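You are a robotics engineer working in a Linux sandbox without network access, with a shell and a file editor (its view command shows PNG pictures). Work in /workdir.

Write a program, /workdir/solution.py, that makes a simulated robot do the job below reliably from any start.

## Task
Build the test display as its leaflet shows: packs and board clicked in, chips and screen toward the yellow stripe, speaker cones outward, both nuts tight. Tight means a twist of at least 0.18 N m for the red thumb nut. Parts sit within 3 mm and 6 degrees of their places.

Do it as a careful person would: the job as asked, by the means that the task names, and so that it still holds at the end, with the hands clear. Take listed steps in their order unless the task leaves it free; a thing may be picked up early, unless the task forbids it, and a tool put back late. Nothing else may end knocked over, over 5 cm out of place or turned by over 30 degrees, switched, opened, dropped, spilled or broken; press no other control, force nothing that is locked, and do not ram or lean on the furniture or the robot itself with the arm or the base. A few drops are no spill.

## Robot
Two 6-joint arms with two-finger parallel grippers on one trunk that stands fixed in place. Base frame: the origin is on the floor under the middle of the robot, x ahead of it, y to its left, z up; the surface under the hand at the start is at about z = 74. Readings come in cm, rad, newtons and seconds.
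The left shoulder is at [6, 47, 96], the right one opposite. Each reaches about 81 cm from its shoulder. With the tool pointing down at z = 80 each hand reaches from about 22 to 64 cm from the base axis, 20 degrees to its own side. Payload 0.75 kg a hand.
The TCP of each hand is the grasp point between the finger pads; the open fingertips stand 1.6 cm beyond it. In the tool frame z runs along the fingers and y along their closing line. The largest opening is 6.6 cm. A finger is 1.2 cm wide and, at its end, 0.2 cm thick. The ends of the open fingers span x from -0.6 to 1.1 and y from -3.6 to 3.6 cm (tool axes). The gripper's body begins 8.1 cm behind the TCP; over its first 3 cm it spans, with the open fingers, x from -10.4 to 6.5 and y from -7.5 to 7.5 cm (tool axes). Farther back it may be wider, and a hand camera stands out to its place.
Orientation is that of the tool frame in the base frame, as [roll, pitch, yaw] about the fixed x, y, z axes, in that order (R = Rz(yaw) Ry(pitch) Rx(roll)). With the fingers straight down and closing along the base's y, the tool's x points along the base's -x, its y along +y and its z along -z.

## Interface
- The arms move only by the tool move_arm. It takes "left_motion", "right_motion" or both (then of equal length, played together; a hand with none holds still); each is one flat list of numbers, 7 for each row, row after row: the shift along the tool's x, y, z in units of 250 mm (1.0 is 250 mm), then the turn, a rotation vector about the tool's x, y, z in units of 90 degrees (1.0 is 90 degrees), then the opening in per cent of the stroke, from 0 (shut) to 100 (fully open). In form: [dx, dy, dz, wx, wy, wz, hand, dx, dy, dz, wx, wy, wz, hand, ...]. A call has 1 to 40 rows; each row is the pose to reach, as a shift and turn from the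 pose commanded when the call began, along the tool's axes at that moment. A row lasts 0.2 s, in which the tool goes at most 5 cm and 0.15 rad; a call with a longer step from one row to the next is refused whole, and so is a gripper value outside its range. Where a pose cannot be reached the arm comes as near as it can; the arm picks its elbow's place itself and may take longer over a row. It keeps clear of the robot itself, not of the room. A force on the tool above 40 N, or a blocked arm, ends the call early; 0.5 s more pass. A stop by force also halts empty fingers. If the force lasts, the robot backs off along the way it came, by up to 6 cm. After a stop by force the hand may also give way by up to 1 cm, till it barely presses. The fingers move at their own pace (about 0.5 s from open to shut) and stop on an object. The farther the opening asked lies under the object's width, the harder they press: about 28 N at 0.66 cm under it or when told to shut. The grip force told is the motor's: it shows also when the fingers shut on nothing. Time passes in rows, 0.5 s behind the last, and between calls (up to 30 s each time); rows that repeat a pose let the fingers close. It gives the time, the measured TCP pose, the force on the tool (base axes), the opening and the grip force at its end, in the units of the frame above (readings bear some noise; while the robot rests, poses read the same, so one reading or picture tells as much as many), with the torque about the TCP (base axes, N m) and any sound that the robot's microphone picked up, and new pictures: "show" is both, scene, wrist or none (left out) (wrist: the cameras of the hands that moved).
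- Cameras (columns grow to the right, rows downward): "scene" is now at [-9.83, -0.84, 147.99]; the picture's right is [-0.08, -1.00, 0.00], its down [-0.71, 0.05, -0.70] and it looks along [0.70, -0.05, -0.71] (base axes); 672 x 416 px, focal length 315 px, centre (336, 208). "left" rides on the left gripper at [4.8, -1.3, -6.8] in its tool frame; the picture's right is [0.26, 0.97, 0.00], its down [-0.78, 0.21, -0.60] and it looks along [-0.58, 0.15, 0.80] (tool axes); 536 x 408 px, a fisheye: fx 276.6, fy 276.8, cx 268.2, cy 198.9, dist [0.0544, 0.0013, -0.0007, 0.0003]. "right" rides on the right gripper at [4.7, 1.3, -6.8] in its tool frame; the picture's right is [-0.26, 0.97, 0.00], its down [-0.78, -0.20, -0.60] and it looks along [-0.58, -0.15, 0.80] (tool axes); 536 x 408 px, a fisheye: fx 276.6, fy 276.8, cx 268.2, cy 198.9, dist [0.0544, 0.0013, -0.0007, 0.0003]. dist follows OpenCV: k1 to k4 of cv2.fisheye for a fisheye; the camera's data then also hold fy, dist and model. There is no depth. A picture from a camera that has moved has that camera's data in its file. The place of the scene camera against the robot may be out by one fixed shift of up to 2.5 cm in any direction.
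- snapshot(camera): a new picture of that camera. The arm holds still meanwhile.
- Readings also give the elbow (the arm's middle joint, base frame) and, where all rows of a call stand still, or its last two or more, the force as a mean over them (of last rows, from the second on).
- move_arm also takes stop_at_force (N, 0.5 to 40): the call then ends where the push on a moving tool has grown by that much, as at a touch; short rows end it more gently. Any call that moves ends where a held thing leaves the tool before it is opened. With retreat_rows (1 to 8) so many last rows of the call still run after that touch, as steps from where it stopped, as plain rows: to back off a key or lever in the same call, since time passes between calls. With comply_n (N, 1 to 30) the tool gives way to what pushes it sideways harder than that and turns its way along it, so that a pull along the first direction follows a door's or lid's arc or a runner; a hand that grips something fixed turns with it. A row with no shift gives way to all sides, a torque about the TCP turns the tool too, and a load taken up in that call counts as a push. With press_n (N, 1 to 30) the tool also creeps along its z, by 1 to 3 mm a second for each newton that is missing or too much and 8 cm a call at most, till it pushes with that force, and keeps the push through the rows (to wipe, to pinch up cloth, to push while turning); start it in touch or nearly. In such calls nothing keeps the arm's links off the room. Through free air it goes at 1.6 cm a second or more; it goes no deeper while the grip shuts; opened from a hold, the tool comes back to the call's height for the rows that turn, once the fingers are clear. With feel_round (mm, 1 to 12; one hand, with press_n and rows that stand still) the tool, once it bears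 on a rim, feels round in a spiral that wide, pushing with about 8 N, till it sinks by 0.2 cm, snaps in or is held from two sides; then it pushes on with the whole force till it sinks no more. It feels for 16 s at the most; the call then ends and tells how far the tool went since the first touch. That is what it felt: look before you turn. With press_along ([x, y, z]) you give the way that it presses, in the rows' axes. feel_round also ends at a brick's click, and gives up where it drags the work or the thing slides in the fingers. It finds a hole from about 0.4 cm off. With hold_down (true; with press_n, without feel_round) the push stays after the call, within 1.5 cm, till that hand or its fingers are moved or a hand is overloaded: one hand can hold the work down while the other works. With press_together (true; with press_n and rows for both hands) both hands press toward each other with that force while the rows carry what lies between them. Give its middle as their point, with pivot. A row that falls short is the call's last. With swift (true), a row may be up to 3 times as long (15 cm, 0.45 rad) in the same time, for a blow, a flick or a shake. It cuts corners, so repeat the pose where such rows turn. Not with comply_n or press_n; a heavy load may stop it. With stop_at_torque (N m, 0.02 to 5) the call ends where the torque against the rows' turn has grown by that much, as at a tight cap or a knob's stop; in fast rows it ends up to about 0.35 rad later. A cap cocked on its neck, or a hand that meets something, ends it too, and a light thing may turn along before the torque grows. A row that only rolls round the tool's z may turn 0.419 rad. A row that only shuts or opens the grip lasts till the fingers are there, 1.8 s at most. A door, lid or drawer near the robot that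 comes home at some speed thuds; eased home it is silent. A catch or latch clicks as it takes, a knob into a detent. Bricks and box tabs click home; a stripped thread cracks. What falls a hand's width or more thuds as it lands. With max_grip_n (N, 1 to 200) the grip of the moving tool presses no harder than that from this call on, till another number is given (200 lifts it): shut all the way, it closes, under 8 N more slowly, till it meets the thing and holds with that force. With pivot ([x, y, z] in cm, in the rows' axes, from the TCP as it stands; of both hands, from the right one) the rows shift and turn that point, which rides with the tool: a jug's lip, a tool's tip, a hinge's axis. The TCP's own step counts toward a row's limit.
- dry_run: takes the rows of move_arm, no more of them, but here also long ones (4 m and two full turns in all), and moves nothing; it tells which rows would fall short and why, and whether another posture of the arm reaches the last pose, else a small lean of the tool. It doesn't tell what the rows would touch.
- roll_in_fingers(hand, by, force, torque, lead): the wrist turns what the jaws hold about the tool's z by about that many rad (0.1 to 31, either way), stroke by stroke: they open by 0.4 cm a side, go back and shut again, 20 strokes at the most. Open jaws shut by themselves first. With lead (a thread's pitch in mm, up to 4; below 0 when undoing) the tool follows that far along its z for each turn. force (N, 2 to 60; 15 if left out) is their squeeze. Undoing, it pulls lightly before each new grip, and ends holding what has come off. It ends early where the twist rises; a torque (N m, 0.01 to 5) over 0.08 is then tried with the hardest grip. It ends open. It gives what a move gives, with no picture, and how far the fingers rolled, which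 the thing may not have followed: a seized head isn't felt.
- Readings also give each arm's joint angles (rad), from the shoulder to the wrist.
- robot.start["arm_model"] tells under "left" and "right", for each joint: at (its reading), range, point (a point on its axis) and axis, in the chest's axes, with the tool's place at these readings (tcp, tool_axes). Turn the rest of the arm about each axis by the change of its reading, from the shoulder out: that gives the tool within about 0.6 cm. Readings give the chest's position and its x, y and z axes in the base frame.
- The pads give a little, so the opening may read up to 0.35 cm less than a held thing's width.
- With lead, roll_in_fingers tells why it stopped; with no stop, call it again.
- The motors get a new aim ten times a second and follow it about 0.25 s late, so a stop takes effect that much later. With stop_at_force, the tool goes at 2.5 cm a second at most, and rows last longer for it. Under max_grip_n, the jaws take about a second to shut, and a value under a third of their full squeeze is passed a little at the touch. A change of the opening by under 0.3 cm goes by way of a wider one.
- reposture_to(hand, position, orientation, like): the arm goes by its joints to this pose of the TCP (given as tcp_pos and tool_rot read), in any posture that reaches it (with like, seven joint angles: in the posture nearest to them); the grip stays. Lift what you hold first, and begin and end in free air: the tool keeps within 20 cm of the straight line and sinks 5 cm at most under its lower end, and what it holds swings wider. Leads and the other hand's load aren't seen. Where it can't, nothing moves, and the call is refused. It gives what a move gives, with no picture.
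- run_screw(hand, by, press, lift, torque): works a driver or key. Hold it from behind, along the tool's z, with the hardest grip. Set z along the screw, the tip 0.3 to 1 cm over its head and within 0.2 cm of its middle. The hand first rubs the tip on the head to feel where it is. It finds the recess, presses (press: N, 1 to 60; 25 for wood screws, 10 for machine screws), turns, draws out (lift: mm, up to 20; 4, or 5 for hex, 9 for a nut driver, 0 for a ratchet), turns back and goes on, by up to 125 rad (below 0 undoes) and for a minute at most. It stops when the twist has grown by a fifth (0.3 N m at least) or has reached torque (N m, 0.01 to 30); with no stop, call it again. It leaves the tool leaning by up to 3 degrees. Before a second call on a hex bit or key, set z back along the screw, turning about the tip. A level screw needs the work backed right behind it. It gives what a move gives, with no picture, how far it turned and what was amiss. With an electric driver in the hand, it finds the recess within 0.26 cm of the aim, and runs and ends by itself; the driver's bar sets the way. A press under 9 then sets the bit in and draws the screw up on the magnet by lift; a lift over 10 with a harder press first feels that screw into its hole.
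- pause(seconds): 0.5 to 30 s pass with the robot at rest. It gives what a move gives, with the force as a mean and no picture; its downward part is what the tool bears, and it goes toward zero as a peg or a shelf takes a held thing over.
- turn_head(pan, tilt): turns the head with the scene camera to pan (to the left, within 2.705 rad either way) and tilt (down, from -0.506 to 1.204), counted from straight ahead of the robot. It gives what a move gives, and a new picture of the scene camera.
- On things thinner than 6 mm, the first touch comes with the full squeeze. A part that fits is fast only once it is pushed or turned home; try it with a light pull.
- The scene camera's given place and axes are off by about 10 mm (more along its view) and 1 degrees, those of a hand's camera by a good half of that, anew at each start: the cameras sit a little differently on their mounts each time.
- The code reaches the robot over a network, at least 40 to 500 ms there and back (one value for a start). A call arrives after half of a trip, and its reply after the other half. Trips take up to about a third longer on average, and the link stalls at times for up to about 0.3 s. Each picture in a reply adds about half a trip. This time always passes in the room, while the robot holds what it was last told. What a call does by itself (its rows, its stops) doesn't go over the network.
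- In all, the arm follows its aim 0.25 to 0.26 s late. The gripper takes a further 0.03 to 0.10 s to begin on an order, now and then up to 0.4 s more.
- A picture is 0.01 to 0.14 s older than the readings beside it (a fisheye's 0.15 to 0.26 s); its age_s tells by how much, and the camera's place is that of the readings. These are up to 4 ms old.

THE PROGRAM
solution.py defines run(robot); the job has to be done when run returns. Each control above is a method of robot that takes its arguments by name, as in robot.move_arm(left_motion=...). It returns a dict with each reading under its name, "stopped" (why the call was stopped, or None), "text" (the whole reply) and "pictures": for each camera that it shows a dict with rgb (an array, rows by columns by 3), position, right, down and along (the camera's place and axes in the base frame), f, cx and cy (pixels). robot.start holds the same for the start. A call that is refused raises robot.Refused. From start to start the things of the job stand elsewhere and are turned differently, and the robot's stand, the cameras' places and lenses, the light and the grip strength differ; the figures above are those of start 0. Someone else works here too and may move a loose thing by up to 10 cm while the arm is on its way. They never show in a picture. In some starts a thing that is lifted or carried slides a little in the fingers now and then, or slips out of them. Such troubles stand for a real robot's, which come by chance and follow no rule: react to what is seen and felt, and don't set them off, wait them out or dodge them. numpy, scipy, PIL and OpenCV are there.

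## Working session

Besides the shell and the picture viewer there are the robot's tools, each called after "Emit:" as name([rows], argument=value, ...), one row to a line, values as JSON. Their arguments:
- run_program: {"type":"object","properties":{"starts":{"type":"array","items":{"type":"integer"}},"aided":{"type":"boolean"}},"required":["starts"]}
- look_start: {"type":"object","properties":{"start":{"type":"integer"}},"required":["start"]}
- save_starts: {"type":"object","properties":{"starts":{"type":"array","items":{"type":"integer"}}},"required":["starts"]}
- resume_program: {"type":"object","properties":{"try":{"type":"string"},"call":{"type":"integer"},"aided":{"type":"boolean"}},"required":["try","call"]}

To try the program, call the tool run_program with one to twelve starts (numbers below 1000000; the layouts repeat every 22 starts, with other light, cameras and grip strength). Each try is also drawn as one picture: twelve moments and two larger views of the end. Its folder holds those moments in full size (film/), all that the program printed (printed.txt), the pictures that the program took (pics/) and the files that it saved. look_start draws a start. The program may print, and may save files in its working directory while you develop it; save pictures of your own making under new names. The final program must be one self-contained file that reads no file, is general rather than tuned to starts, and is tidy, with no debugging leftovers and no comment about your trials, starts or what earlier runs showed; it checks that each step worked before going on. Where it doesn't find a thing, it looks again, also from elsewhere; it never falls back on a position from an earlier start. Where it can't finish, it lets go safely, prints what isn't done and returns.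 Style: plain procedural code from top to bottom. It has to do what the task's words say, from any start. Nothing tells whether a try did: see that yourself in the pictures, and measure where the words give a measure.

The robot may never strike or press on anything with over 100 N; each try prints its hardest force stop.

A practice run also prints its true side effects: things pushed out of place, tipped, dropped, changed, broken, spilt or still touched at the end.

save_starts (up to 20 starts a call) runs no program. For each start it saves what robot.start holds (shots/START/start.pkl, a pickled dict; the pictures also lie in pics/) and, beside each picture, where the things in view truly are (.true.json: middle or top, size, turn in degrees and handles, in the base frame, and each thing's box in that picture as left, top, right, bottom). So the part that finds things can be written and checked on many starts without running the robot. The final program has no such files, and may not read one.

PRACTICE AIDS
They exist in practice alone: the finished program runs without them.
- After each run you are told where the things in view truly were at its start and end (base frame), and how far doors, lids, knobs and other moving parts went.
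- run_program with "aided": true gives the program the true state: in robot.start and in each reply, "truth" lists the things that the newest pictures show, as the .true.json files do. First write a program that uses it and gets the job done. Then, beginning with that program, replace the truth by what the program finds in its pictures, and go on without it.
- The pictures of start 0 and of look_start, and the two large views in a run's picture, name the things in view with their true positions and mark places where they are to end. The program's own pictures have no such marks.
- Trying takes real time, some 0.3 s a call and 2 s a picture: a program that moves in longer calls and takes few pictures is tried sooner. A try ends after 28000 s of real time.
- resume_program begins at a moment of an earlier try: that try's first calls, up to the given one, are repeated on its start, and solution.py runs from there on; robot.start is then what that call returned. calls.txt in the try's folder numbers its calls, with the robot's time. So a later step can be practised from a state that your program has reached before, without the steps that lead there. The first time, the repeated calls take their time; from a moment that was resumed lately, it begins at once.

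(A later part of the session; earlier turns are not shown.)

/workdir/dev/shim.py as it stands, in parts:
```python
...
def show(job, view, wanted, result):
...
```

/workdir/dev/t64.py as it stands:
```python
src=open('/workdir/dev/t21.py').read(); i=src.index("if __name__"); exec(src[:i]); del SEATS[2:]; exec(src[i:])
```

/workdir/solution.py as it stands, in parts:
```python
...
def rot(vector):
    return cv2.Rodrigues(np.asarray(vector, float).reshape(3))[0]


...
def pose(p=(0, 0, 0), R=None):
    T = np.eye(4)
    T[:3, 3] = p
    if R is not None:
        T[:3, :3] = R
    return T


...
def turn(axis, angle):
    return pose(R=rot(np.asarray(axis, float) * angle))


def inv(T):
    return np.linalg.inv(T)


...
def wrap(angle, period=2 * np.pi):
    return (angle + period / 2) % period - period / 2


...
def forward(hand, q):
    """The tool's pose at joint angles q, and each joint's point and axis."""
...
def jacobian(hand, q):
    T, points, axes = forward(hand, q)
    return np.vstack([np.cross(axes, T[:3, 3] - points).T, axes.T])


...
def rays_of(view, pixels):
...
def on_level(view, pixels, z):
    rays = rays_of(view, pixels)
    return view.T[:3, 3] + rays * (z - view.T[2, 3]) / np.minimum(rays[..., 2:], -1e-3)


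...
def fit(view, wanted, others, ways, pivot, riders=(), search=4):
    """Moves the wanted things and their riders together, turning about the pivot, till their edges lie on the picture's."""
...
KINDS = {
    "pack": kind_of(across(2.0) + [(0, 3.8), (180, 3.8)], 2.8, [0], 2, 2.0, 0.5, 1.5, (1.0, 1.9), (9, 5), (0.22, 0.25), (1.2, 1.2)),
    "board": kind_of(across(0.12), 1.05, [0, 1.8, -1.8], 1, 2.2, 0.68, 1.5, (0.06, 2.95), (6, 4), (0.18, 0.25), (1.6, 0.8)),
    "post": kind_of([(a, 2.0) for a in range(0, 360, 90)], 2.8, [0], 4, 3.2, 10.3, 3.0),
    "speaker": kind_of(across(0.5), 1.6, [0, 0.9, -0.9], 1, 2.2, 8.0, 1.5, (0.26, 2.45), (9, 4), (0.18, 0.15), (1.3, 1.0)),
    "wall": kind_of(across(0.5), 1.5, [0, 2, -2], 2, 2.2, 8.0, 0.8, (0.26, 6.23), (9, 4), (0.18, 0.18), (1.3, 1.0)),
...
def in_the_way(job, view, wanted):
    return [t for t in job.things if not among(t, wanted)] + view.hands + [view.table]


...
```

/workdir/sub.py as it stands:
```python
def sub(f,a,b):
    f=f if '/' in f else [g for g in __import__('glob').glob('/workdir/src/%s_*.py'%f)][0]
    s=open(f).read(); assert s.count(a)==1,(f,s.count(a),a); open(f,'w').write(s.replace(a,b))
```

```bash
cd /workdir && cat src/d_vision.py src/e_calib.py | grep -v '^$' | cut -c1-170
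```

```text
# ----------------------------------------------------------------------------------------------
# Pictures, and fitting the shapes' edges to them
# ----------------------------------------------------------------------------------------------
OPPONENT = np.float32([[0.5, 1.0, 0.5], [0.9, -1.0, 0.5], [0.2, 0.0, -1.0]])  # brightness, red, yellow
OPPONENT[:, 1:] *= 1.5
WHITENESS = 1.6
def make_view(picture):
    T = pose(picture["position"], np.column_stack([picture["right"], picture["down"], picture["along"]]))
    U, _, V = np.linalg.svd(T[:3, :3])
    T[:3, :3] = U @ V
    rgb = np.asarray(picture["rgb"], np.float32)
    return Record(T=T, rgb=rgb, light=cv2.GaussianBlur((rgb / 255) ** 2.2, (0, 0), 0.6), slopes={},
                  focal=np.array([picture["f"], picture.get("fy", picture["f"])]),
                  centre=np.array([picture["cx"], picture["cy"]]) - 0.5, dist=picture.get("dist"),
                  hands=[], table=thing("table", TABLE, np.eye(4)))
def bend(view, angle):
    a2, k = angle * angle, view.dist
    return angle * (1 + a2 * (k[0] + a2 * (k[1] + a2 * (k[2] + a2 * k[3]))))
def project(view, points):
    local = (np.asarray(points, float) - view.T[:3, 3]) @ view.T[:3, :3]
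    if view.dist is None:
        return local[..., :2] / np.maximum(local[..., 2:], 1e-3) * view.focal + view.centre
    r = np.maximum(np.linalg.norm(local[..., :2], axis=-1, keepdims=True), 1e-9)
    return local[..., :2] / r * bend(view, np.minimum(np.arctan2(r, local[..., 2:]), 1.7)) * view.focal + view.centre
def rays_of(view, pixels):
    xy = (np.asarray(pixels, float) - view.centre) / view.focal
    r = np.maximum(np.linalg.norm(xy, axis=-1, keepdims=True), 1e-9)
    angle = np.arctan(r) if view.dist is None else r
    if view.dist is not None:
        for _ in range(6):
            angle = angle * r / bend(view, angle)
    return np.concatenate([xy / r * np.sin(angle), np.cos(angle)], -1) @ view.T[:3, :3].T
def on_level(view, pixels, z):
    rays = rays_of(view, pixels)
    return view.T[:3, 3] + rays * (z - view.T[2, 3]) / np.minimum(rays[..., 2:], -1e-3)
def in_picture(view, pixels, margin=4):
    height, width = view.rgb.shape[:2]
    inside = (pixels.min(-1) > margin) & (pixels[..., 0] < width - margin) & (pixels[..., 1] < height - margin)
    return inside & (np.linalg.norm(pixels - view.centre, axis=-1) < (1e4 if view.dist is None else 315))
def pixel_values(image, pixels):
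    flat = pixels.reshape(-1, 2).astype(np.float32)
    flat = np.vstack([flat, np.zeros((-len(flat) % 512, 2), np.float32)]).reshape(-1, 512, 2)
    values = cv2.remap(image, flat, None, cv2.INTER_LINEAR, borderMode=cv2.BORDER_REPLICATE)
    return values.reshape(flat.shape[0] * 512, -1)[:pixels.size // 2].reshape(*pixels.shape[:-1], -1)
def pixel_shifts(view, points):
    """How each point's pixel moves as the point moves: N x 2 x 3."""
    here = project(view, points)
    return here, np.stack([(project(view, points + e * 1e-3) - here) * 1e3 for e in np.eye(3)], -1)
def lit(colour, normal, rays):
    """The colour that a face shows; the screen mirrors the pale room where it is seen at a slant."""
    plain = colour * (0.66 + 0.34 * np.maximum(normal[:, 2:], 0) + 0.12 * np.minimum(normal[:, 2:], 0))
    glossy = (colour == GLASS).all(1) | (colour == NAVY).all(1)
    glare = (glossy * (1 - np.abs((normal * rays).sum(1))) ** 5)[:, None]
    return (plain ** 2.2 + glare * 200 ** 2.2) ** 0.4545
def edge_marks(view, wanted, others, spacing=4.0):
    """Points on the visible edges of the wanted things, with the step in colour expected across each."""
    eye, parts = view.T[:3, 3], []
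    for index, item in enumerate(wanted):
        edges = item.shape.edges
        sight = apply(inv(item.T), eye) - edges[:, :3]
        first, second = (sight * edges[:, 6:9]).sum(1) > 0, (sight * edges[:, 9:]).sum(1) > 0
        edges = edges[(first != second) | (first & ((edges[:, 6:9] * edges[:, 9:]).sum(1) < 0.8))]
        ends = project(view, apply(item.T, edges[:, :6].reshape(-1, 2, 3)))
        length = np.minimum(np.linalg.norm(ends[:, 1] - ends[:, 0], axis=1), 600) / spacing
        count = np.floor(length + (np.arange(len(edges)) * 0.618) % 1).astype(int)
        which = np.repeat(np.arange(len(edges)), count)
        share = (np.arange(len(which)) - np.repeat(np.cumsum(count) - count, count) + 0.5) / count[which]
        along = edges[which, 3:6] - edges[which, :3]
        local = edges[which, :3] + along * share[:, None]
        parts.append((np.full(len(which), index), local, apply(item.T, local), unit(along) @ item.T[:3, :3].T))
    owner, local, points, along = (np.concatenate(p) for p in zip(*parts))
    pixels, shifts = pixel_shifts(view, points)
    keep = in_picture(view, pixels)
    owner, local, points, along, pixels, shifts = (a[keep] for a in (owner, local, points, along, pixels, shifts))
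    across = unit(np.einsum("nij,nj->ni", shifts, along))[:, ::-1] * [1, -1]
    sides = np.array([-0.5, 0.5, -1.8, 1.8])[:, None, None]
    rays = rays_of(view, pixels + sides * across).reshape(-1, 3)
    distance, hit, colour, normal = cast(eye, rays, wanted + others)
    shade = (lit(colour, normal, rays) @ OPPONENT).reshape(4, -1, 3)
    level = shade[..., 0].mean(0) / WHITENESS + 30
    distance, hit, normal = distance.reshape(4, -1), hit.reshape(4, -1), normal.reshape(4, -1, 3)
    behind = distance - np.linalg.norm(points - eye, axis=1)
    seen = ((hit[:2] == owner) & (np.abs(behind[:2]) < 0.3)).any(0) & (behind[:2].min(0) > -0.4)
    seen &= ~((hit[2:] != owner) & (behind[2:] < -0.6)).any(0)
    step = (shade[1] + shade[3] - shade[0] - shade[2]) / 2 / level[:, None]
    size = np.linalg.norm(step, axis=1)
    crease = ((normal[0] * normal[1]).sum(1) < 0.8) | (np.abs(behind[0] - behind[1]) > 1.0)
    sure = (np.linalg.norm(shade[1] - shade[0], axis=1) > 0.2 * level) & (size > 0.2)
    keep = seen & (sure | crease)
    weight = np.where(sure, np.clip(size * 1.6, 0.5, 1.0), 0.35)
    return Record(owner=owner[keep], local=local[keep], across=across[keep], step=unit(step[keep]), sure=sure[keep],
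                  weight=weight[keep])
def strength(slope, step, sure):
    """How well a slope in colour (last axis) tells of the expected edge, from 0 to 1."""
    size = np.sqrt((slope * slope).sum(-1)) + 1e-6
    agreed = np.maximum((slope * step).sum(-1), 0)
    value = np.where(sure, agreed * agreed / size, size)
    return value, value * value / (value * value + 0.05 ** 2)
def slope_image(view, blur):
    if blur not in view.slopes:
        image = cv2.GaussianBlur(view.rgb @ OPPONENT, (0, 0), blur)
        level = (image[..., :1] / WHITENESS + 25) / (blur / 1.3)
        view.slopes[blur] = np.concatenate([np.gradient(image, axis=1) / level, np.gradient(image, axis=0) / level],
                                           2).reshape(-1, 6)
    return view.slopes[blur]
def freedom(slide, twist, axes=None):
    """How far a pose may be off: one column for each way, shifts in cm and turns in degrees about the axes."""
    axes = np.eye(3) if axes is None else axes[:3, :3]
    columns = np.kron(np.eye(2), axes) * np.r_[np.broadcast_to(slide, 3), np.broadcast_to(twist, 3) * DEG]
    return columns[:, np.abs(columns).sum(0) > 0]
def mark_points(wanted, marks):
    frames = np.array([item.T for item in wanted])[marks.owner]
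    return np.einsum("nij,nj->ni", frames[:, :3, :3], marks.local) + frames[:, :3, 3]
def some_marks(marks, count):
    return np.unique(np.linspace(0, len(marks.owner) - 1, count).astype(int))
def edge_score(view, pixels, marks, pick, blur):
    """How well the picked marks lie on edges, for each of many sets of their pixels."""
    height, width = view.rgb.shape[:2]
    spots = np.rint(pixels).astype(int)
    slopes = slope_image(view, blur)[np.clip(spots[..., 1], 0, height - 1) * width + np.clip(spots[..., 0], 0, width - 1)]
    across = marks.across[pick].astype(np.float32)
    slope = slopes[..., :3] * across[:, :1] + slopes[..., 3:] * across[:, 1:]
    return strength(slope * 0.6, marks.step[pick].astype(np.float32), marks.sure[pick])[1] @ marks.weight[pick] / marks.weight[pick].sum()
def sweep(view, wanted, others, shifts, blur):
    """How well the things would fit the picture at each of the shifts."""
    marks = edge_marks(view, wanted, others)
    if len(marks.owner) < 8:
        return np.zeros(len(shifts))
    pick = some_marks(marks, 140)
    return edge_score(view, project(view, mark_points(wanted, marks)[pick] + shifts[:, None]), marks, pick, blur)
def hunt(view, pixels, motion, marks, count):
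    """Searches the likely values for the few that lay the marks on edges."""
    pick = some_marks(marks, 260)
    pixels, motion, weight = pixels[pick], motion[pick], marks.weight[pick] / marks.weight[pick].sum()
    rows = np.einsum("ni,nik->nk", marks.across[pick], motion)
    power, ways = np.linalg.eigh(rows.T @ (rows * weight[:, None]))
    power = np.sqrt(np.maximum(power, 1e-9))
    dice = np.random.default_rng(0)
    def rate(values, blur):
        spots = pixels + (values @ motion.reshape(-1, len(power)).T).reshape(len(values), -1, 2)
        return edge_score(view, spots, marks, pick, blur) - 0.006 * (values * values).sum(1)
    tries = int(np.clip(np.prod(np.maximum(power / 1.2, 1)) * 3, 100, 2500))
    values = np.vstack([np.zeros(len(power)), (dice.normal(size=(tries, len(power))) * 1.2 * (power > 1.2)) @ ways.T])
    for blur, keep, reach in ((3.0, 6 * count, 3.0), (3.0, 4 * count, 2.0), (2.0, 3 * count, 1.5), (2.0, count, 0.0)):
        order = np.argsort(-np.concatenate([rate(v, blur) for v in np.array_split(values, len(values) // 300 + 1)]))
        places, best = values[order] @ ways * power, []
        free = np.ones(len(order), bool)
        while len(best) < keep and free.any():
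            best.append(np.argmax(free))
            free &= np.linalg.norm(places - places[best[-1]], axis=1) > 3.0
        values = values[order[best]]
        if reach:
            jitter = dice.normal(size=(20, len(values), len(power))) * np.minimum(0.6 * reach / power, 0.5) @ ways.T
            values = np.vstack([values, (values + jitter).reshape(-1, len(power))])
    return values
def snap(view, pixels, motion, marks, values, reaches):
    """Moves the values till the marks lie on the nearest fitting edges; also gives each mark's quality."""
    offsets = np.arange(-7, 7.1, 0.5)
    along = marks.across[:, ::-1] * [1, -1]
    line = pixels[:, None] + offsets[:, None] * marks.across[:, None]
    light = sum(pixel_values(view.light, line + k * along[:, None]) for k in (-1.2, 0, 1.2)) / 3
    profile = 255 * light ** 0.4545 @ OPPONENT
    slope = profile[:, 2:] - profile[:, :-2]
    level = (profile[:, 2:, 0] + profile[:, :-2, 0]) / 2 / WHITENESS + 25
    value, _ = strength(255 * (light[:, 2:] - light[:, :-2]) @ OPPONENT, marks.step[:, None], marks.sure[:, None])
    _, score = strength(slope / level[..., None], marks.step[:, None], marks.sure[:, None])
    before, here, after = value[:, :-2], value[:, 1:-1], value[:, 2:]
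    score = score[:, 1:-1] * ((here >= before) & (here > after))
    spots = offsets[2:-2] + 0.25 * np.clip((after - before) / np.maximum(2 * here - before - after, 1e-6), -1, 1)
    rows, change = np.einsum("ni,nik->nk", marks.across, motion), np.zeros(len(values))
    for reach in reaches:
        pull = score * np.exp(-0.5 * ((spots - (rows @ change)[:, None]) / reach) ** 2)
        best = pull.argmax(1)[:, None]
        weight = np.take_along_axis(pull, best, 1)[:, 0] * marks.weight / max(reach, 1.0) ** 2
        information = rows.T @ (rows * weight[:, None]) + np.eye(len(values))
        change = np.linalg.solve(information, rows.T @ (weight * np.take_along_axis(spots, best, 1)[:, 0]) - values)
    quality = (score * np.exp(-0.5 * (spots - (rows @ change)[:, None]) ** 2)).max(1)
    return values + change, quality, information
def fit(view, wanted, others, ways, pivot, riders=(), search=4):
    """Moves the wanted things and their riders together, turning about the pivot, till their edges lie on the picture's."""
    starts = [(item, item.T) for item in [*wanted, *riders]]
    def displace(values):
        step = ways @ values
        for item, T in starts:
            item.T = pose(pivot + step[:3], rot(step[3:])) @ pose(-pivot) @ T
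    def motion():
        points = mark_points(wanted, marks)
        pixels, shifts = pixel_shifts(view, points)
        return pixels, np.concatenate([shifts, np.cross((points - pivot)[:, None], shifts)], 2) @ ways
    values = np.zeros(ways.shape[1])
    nothing = Record(score=0.0, count=0.0, values=values, spread=np.eye(len(values)))
    marks, rated = edge_marks(view, wanted, others), []
    if len(marks.owner) < 8:
        return nothing
    for values in hunt(view, *motion(), marks, search):
        for reaches in ((3, 3, 2, 2), (2, 1.5, 1, 1)):
            displace(values)
            values, quality, _ = snap(view, *motion(), marks, values, reaches)
        rated.append((np.average(quality, weights=marks.weight) - 0.004 * values @ values, values))
    values = max(rated, key=lambda r: r[0])[1]
    for reaches in ((2.5, 2, 1.5, 1), (1.2, 1, 0.8, 0.8)):
        displace(values)
        marks = edge_marks(view, wanted, others, 3.0)
        if len(marks.owner) < 8:
            return nothing
        values, quality, information = snap(view, *motion(), marks, values, reaches)
    displace(values)
    return Record(score=float(np.average(quality, weights=marks.weight)), count=float(marks.weight.sum()), values=values,
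                  spread=np.linalg.inv(information), marks=marks, quality=quality)
# ----------------------------------------------------------------------------------------------
# What is not known exactly, in one Kalman filter. For each arm: six joint offsets, a shift of the
# shoulder, the camera's mount, and an error of the present posture. Then the loose base's place on
# the table, and the pose of the part being worked on (in the hand's frame while it is held)
# ----------------------------------------------------------------------------------------------
POSTURE_DOUBT = np.r_[[0.07] * 3, [0.16 * DEG] * 3]
ARM_DOUBT = np.r_[np.array([2.0, 0.8, 0.8, 2.0, 2.0, 2.2]) * DEG, 1.5, 1.5, 0.5, [0.45] * 3, [0.45 * DEG] * 3, POSTURE_DOUBT]
SPAN = {"left": np.arange(0, 21), "right": np.arange(21, 42)}
BASE, PART, UNKNOWNS = np.arange(42, 45), np.arange(45, 51), 51
ON_TABLE = np.eye(6)[:, [0, 1, 5]]
def make_arm(hand, reply):
    T = read_pose(reply, hand)
    q = inverse(hand, T)
    lens = make_view(reply["pictures"][hand])
    return Record(name=hand, errors=np.zeros(21), q=q, aim=q, play=np.zeros(6), load=np.zeros(6), opening=100.0,
                  width=reply[hand + "_gripper_width"], lens=lens, mount=inv(T) @ lens.T, held=None, grip=None)
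def make_job(robot):
    return Record(robot=robot, arms={hand: make_arm(hand, robot.start) for hand in HANDS}, things=[], seated={}, done=[],
                  doubt=np.diag(np.r_[ARM_DOUBT, ARM_DOUBT, np.zeros(9)] ** 2), base=None, part=None, move=None,
                  back=200.0, side=200.0, tray=None, spots=[], scene_shift=np.zeros(3), heard="")
def group_of(job, carrier):
    return [carrier] + [t for t in job.things if t.home is carrier]
def other_arm(job, arm):
    return job.arms["left" if arm.name == "right" else "right"]
def holder_of(job, part):
    return next((arm for arm in job.arms.values() if arm.held is part), None)
def tool_at(arm, q, errors=None):
    errors = arm.errors if errors is None else errors
    return nudge(pose(errors[6:9]) @ forward(arm.name, q + errors[:6])[0], errors[15:])
def tool_of(arm):
    return tool_at(arm, arm.q)
def joints_for(arm, T):
    return inverse(arm.name, pose(-arm.errors[6:9]) @ nudge(T, -arm.errors[15:])) - arm.errors[:6]
def mount_of(arm, errors=None):
    return nudge(arm.mount, (arm.errors if errors is None else errors)[9:15])
def loosen(job, span, ways, keep=1.0):
    """Adds to the doubt about some unknowns, keeping a share of what was known of them."""
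    job.doubt[span] *= keep
    job.doubt[:, span] *= keep
    job.doubt[np.ix_(span, span)] += ways @ ways.T
def note_posture(job, arm, q):
    keep = np.exp(-norm(q - arm.q) / 0.9)
    arm.q, arm.errors = q, np.r_[arm.errors[:15], arm.errors[15:] * keep]
    loosen(job, SPAN[arm.name][15:], np.diag(POSTURE_DOUBT) * np.sqrt(1 - keep * keep), keep)
    if arm.held:
        arm.held.T = tool_of(arm) @ arm.grip
def jostle_base(job, slide, twist):
    loosen(job, BASE, np.diag([slide, slide, twist * DEG]))
def attend(job, part, ways, pivot=None):
    """Makes this the part being worked on; it may be off by the ways, turning about the pivot."""
    holder = holder_of(job, part)
    origin = (holder.grip if holder else part.T)[:3, 3]
    lever = np.zeros(3) if pivot is None else origin - pivot
    job.part = part
    loosen(job, PART, np.vstack([ways[:3] + np.cross(ways[3:].T, lever).T, ways[3:]]), 0.0)
def pose_if(job, item, step):
    """Where a thing or a hand would be if the unknowns were changed by the step."""
    def tool(arm):
        return tool_at(arm, arm.q, arm.errors + step[SPAN[arm.name]])
    if item.name in HANDS:
        return tool(item)
    if item is job.base:
        return nudge(item.T, ON_TABLE @ step[BASE])
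    holder = holder_of(job, item)
    return tool(holder) @ nudge(holder.grip, step[PART]) if holder else nudge(item.T, step[PART])
def doubt_in_view(job, arm, item):
    """How a thing's seeming pose in the arm's camera answers to the unknowns, and the ways in which it may be off."""
    def seen(step):
        return camera @ inv(pose_if(job, arm, step) @ mount_of(arm, arm.errors + step[SPAN[arm.name]])) @ pose_if(job, item, step)
    camera = tool_of(arm) @ mount_of(arm)
    here = seen(np.zeros(UNKNOWNS))
    response = np.array([gap(here, seen(step)) for step in np.eye(UNKNOWNS) * 1e-4]).T * 1e4
    return response, np.linalg.cholesky(response @ job.doubt @ response.T + np.diag([0.01] * 3 + [0.03 * DEG] * 3) ** 2)
def learn(job, response, ways, result, worth):
    """Updates the unknowns from a fit, which counts for so many independent marks at the most."""
    information, share = np.linalg.inv(result.spread), min(1.0, worth / result.count)
    spread = np.linalg.inv(share * information + (1 - share) * np.eye(6))
    gain = job.doubt @ response.T @ np.linalg.inv(ways).T
    step = gain @ spread @ information @ result.values * share
    job.doubt = job.doubt - gain @ (np.eye(6) - spread) @ gain.T
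    carry_along([t for t in group_of(job, job.base) if t is not job.part], nudge(job.base.T, ON_TABLE @ step[BASE]))
    if job.part and not holder_of(job, job.part):
        carry_along(group_of(job, job.part), nudge(job.part.T, step[PART]))
    for arm in job.arms.values():
        arm.errors = arm.errors + step[SPAN[arm.name]]
        if arm.held:
            arm.grip = nudge(arm.grip, step[PART])
            arm.held.T = tool_of(arm) @ arm.grip
```

```bash
cd /workdir && cat > /tmp/e2.py <<'E'
from sub import sub
sub('a', '''def turn(axis, angle):
    return pose(R=rot(np.asarray(axis, float) * angle))


''', '')
sub('a', '''def wrap(angle, period=2 * np.pi):
    return (angle + period / 2) % period - period / 2


''', '')
sub('a', '''def jacobian(hand, q):
    T, points, axes = forward(hand, q)
    return np.vstack([np.cross(axes, T[:3, 3] - points).T, axes.T])


''', '')
sub('d', '''def on_level(view, pixels, z):
    rays = rays_of(view, pixels)
    return view.T[:3, 3] + rays * (z - view.T[2, 3]) / np.minimum(rays[..., 2:], -1e-3)


''', '')
sub('d', "spread=np.linalg.inv(information), marks=marks, quality=quality)", "spread=np.linalg.inv(information))")
sub('k', "arm, grip, part, kind = move.arm, move.grip, move.part, KINDS[move.part.name]", "arm, grip, part = move.arm, move.grip, move.part")
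sub('h', "for hop in range(3):", "for _ in range(3):")
sub('e', "back=200.0, side=200.0", "back=np.inf, side=np.inf")
E
PYTHONPATH=/workdir python3 /tmp/e2.py && python3 build.py final && python3 - <<'E'
import ast,re,collections,builtins
s=open('/workdir/solution.py').read(); t=ast.parse(s)
loads=collections.Counter(n.id for n in ast.walk(t) if isinstance(n,ast.Name) and isinstance(n.ctx,ast.Load))
defined={n.name for n in ast.walk(t) if isinstance(n,ast.FunctionDef)}|{n.id for n in ast.walk(t) if isinstance(n,ast.Name) and isinstance(n.ctx,ast.Store)}|{a.arg for n in ast.walk(t) if isinstance(n,ast.arguments) for a in n.args+n.kwonlyargs+[x for x in (n.vararg,n.kwarg) if x]}|{(a.asname or a.name).split('.')[0] for n in ast.walk(t) if isinstance(n,(ast.Import,ast.ImportFrom)) for a in n.names}|{n.name for n in ast.walk(t) if isinstance(n,ast.ExceptHandler)}
print('undefined',[k for k in loads if k not in defined and not hasattr(builtins,k)])
# per-function check of global names
import symtable
top=symtable.symtable(s,'s','exec'); G={x.get_name() for x in top.get_symbols() if x.is_assigned() or x.is_imported() or x.is_namespace()}
def walk(tb):
    for x in tb.get_symbols():
        if x.is_global() and x.get_name() not in G and not hasattr(builtins,x.get_name()): print('missing',tb.get_name(),x.get_name())
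    for c in tb.get_children(): walk(c)
walk(top)
print(re.findall(r'\.marks|\.quality',s))
import importlib.util; sp=importlib.util.spec_from_file_location('s','/workdir/solution.py'); m=importlib.util.module_from_spec(sp); sp.loader.exec_module(m); print('ok')
E
cat build.py; grep -n "def fit_in" -A5 solution.py; grep -n "def report" -A4 solution.py; grep -n "def learn_mount" -A10 solution.py; sed -n '/^def search_table/,/^def without_cast/p' solution.py; grep -n "job.back\|job.side" solution.py | cut -c1-170
```

```text
2094 lines
undefined []
[]
ok
#!/usr/bin/env python3
"""build.py final | build.py dev/expN.py"""
import sys,glob,re
src=''.join(open(f).read() for f in sorted(glob.glob('/workdir/src/[a-z]_*.py')))
if sys.argv[1]=='final':
    src=''.join(l for l in src.splitlines(True) if not re.match(r'\s*(trace|show|checkpoint)\(',l))
else:
    src+=open('/workdir/dev/shim.py').read()+'\n'+open(sys.argv[1]).read()
    if len(sys.argv)>2: src+='\n'+'\n'.join(sys.argv[2:])+'\n'
compile(src,'solution.py','exec'); open('/workdir/solution.py','w').write(src); print(len(src.splitlines()),'lines')
1210:def fit_in(job, view, wanted, ways, pivot, riders=(), search=4):
1211-    result = fit(view, wanted, in_the_way(job, view, wanted), ways, pivot, riders, search)
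1212-    return result
1213-
1214-
1215-def learn_mount(job, view):
1962:def report(label, trouble):
1963-    print(f"{label}: {trouble}")
1964-
1965-
1966-def rest_at(job, part, stop):
1215:def learn_mount(job, view):
1216-    """Refines the camera's mount from the outline of the empty fingers."""
1217-    response, ways = doubt_in_view(job, view.arm, view.arm)
1218-    tips, behind = view.hands[0], thing("backdrop", BACKDROP, tool_of(view.arm))
1219-    result = fit(view, [tips], [behind], ways, tips.T[:3, 3], search=6)
1220-    if result.score > 0.55:
1221-        learn(job, response, ways, result, 60)
1222-    place_view(job, view)
1223-
1224-
1225-def measure(job, view, item, least=0.42):
def search_table(job, view, group, known):
    """The poses, best first, at which a flat thing with what stands in it fits the scene picture; it is put at the best."""
    start, rated, fitted, found = group[0].T, [], [], []
    for y in (-30, 0, 30):
        centre = np.array([43, y, start[2, 3]])
        grid = np.array(list(itertools.product(np.arange(-22, 22.1), np.arange(-15, 15), [0])))
        grid = grid[((centre + grid)[:, :2] < (job.back, job.side - 4)).all(1)]
        grid = grid[[all(box_distance(apply(inv(t.T), [centre + p]) * [1, 1, 0], t.shape) > 3 for t in known) for p in grid]]
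        for yaw in np.arange(0, 360, 9) * DEG if len(grid) else ():
            carry_along(group, pose(centre, rot(EZ * yaw)))
            scores = sweep(view, group, [view.table], grid, 2.0)
            rated.append((scores.max(), pose(centre + grid[scores.argmax()], rot(EZ * yaw))))
    rated.sort(key=lambda r: -r[0])
    for T in [T for _, T in rated[:8]] + [T @ pose(R=rot(EZ * np.pi)) for _, T in rated[:3]]:
        carry_along(group, T)
        fitted.append((fit(view, group, known + [view.table], freedom([0.7, 0.7, 0], [0, 0, 4]), T[:3, 3]).score, group[0].T))
    for score, T in sorted(fitted, key=lambda f: -f[0]):
        if score > 0.25 and all(norm(gap(T, other) * [1, 1, 1, 10, 10, 10]) > 3 for other in found):
            found.append(T)
    carry_along(group, found[0] if found else start)
    return found


def without_cast(light):
778:    floor = np.clip(1.1 * (points[:, 1] - job.side), 0, 17)
779:    least = min(far, (height - floor).min(), (job.back + 0.35 * height - points[:, 0]).min())
1341:        grid = grid[((centre + grid)[:, :2] < (job.back, job.side - 4)).all(1)]
1439:    spots = spots[(votes.sum(0) > 1.5) & (votes.min(0) > -0.5) & (spots[:, 0] < job.back + 2) & (spots[:, 1] < job.side)]
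1534:        view, job.things, job.back, job.side, seen = overview(job, attempt), [], np.inf, np.inf, True
1540:            job.back, job.side = job.things[0].T[:2, 3] + KIT_EXTENT
1546:            (job.back, job.side), job.spots = job.base.T[:2, 3] + KIT_EXTENT, bare_spots(job, view)
```

```bash
cd /workdir && cat > /tmp/e3.py <<'E'
from sub import sub
sub('i', '''    result = fit(view, wanted, in_the_way(job, view, wanted), ways, pivot, riders, search)
    show(job, view, wanted, result)
    return result
''', '''    return fit(view, wanted, in_the_way(job, view, wanted), ways, pivot, riders, search)
''')
E
PYTHONPATH=/workdir python3 /tmp/e3.py && python3 build.py final && cp solution.py final_1245.py && rm -rf src_bak_1245 && cp -r src src_bak_1245 && (timeout 60 python3 dev/t64.py 2 | tail -1); free -m | head -2
```

```text
2093 lines
2 pack R21(1)|pack R0(1) 1s
               total        used        free      shared  buff/cache   available
Mem:            3984         471        3147          13         661        3513
```

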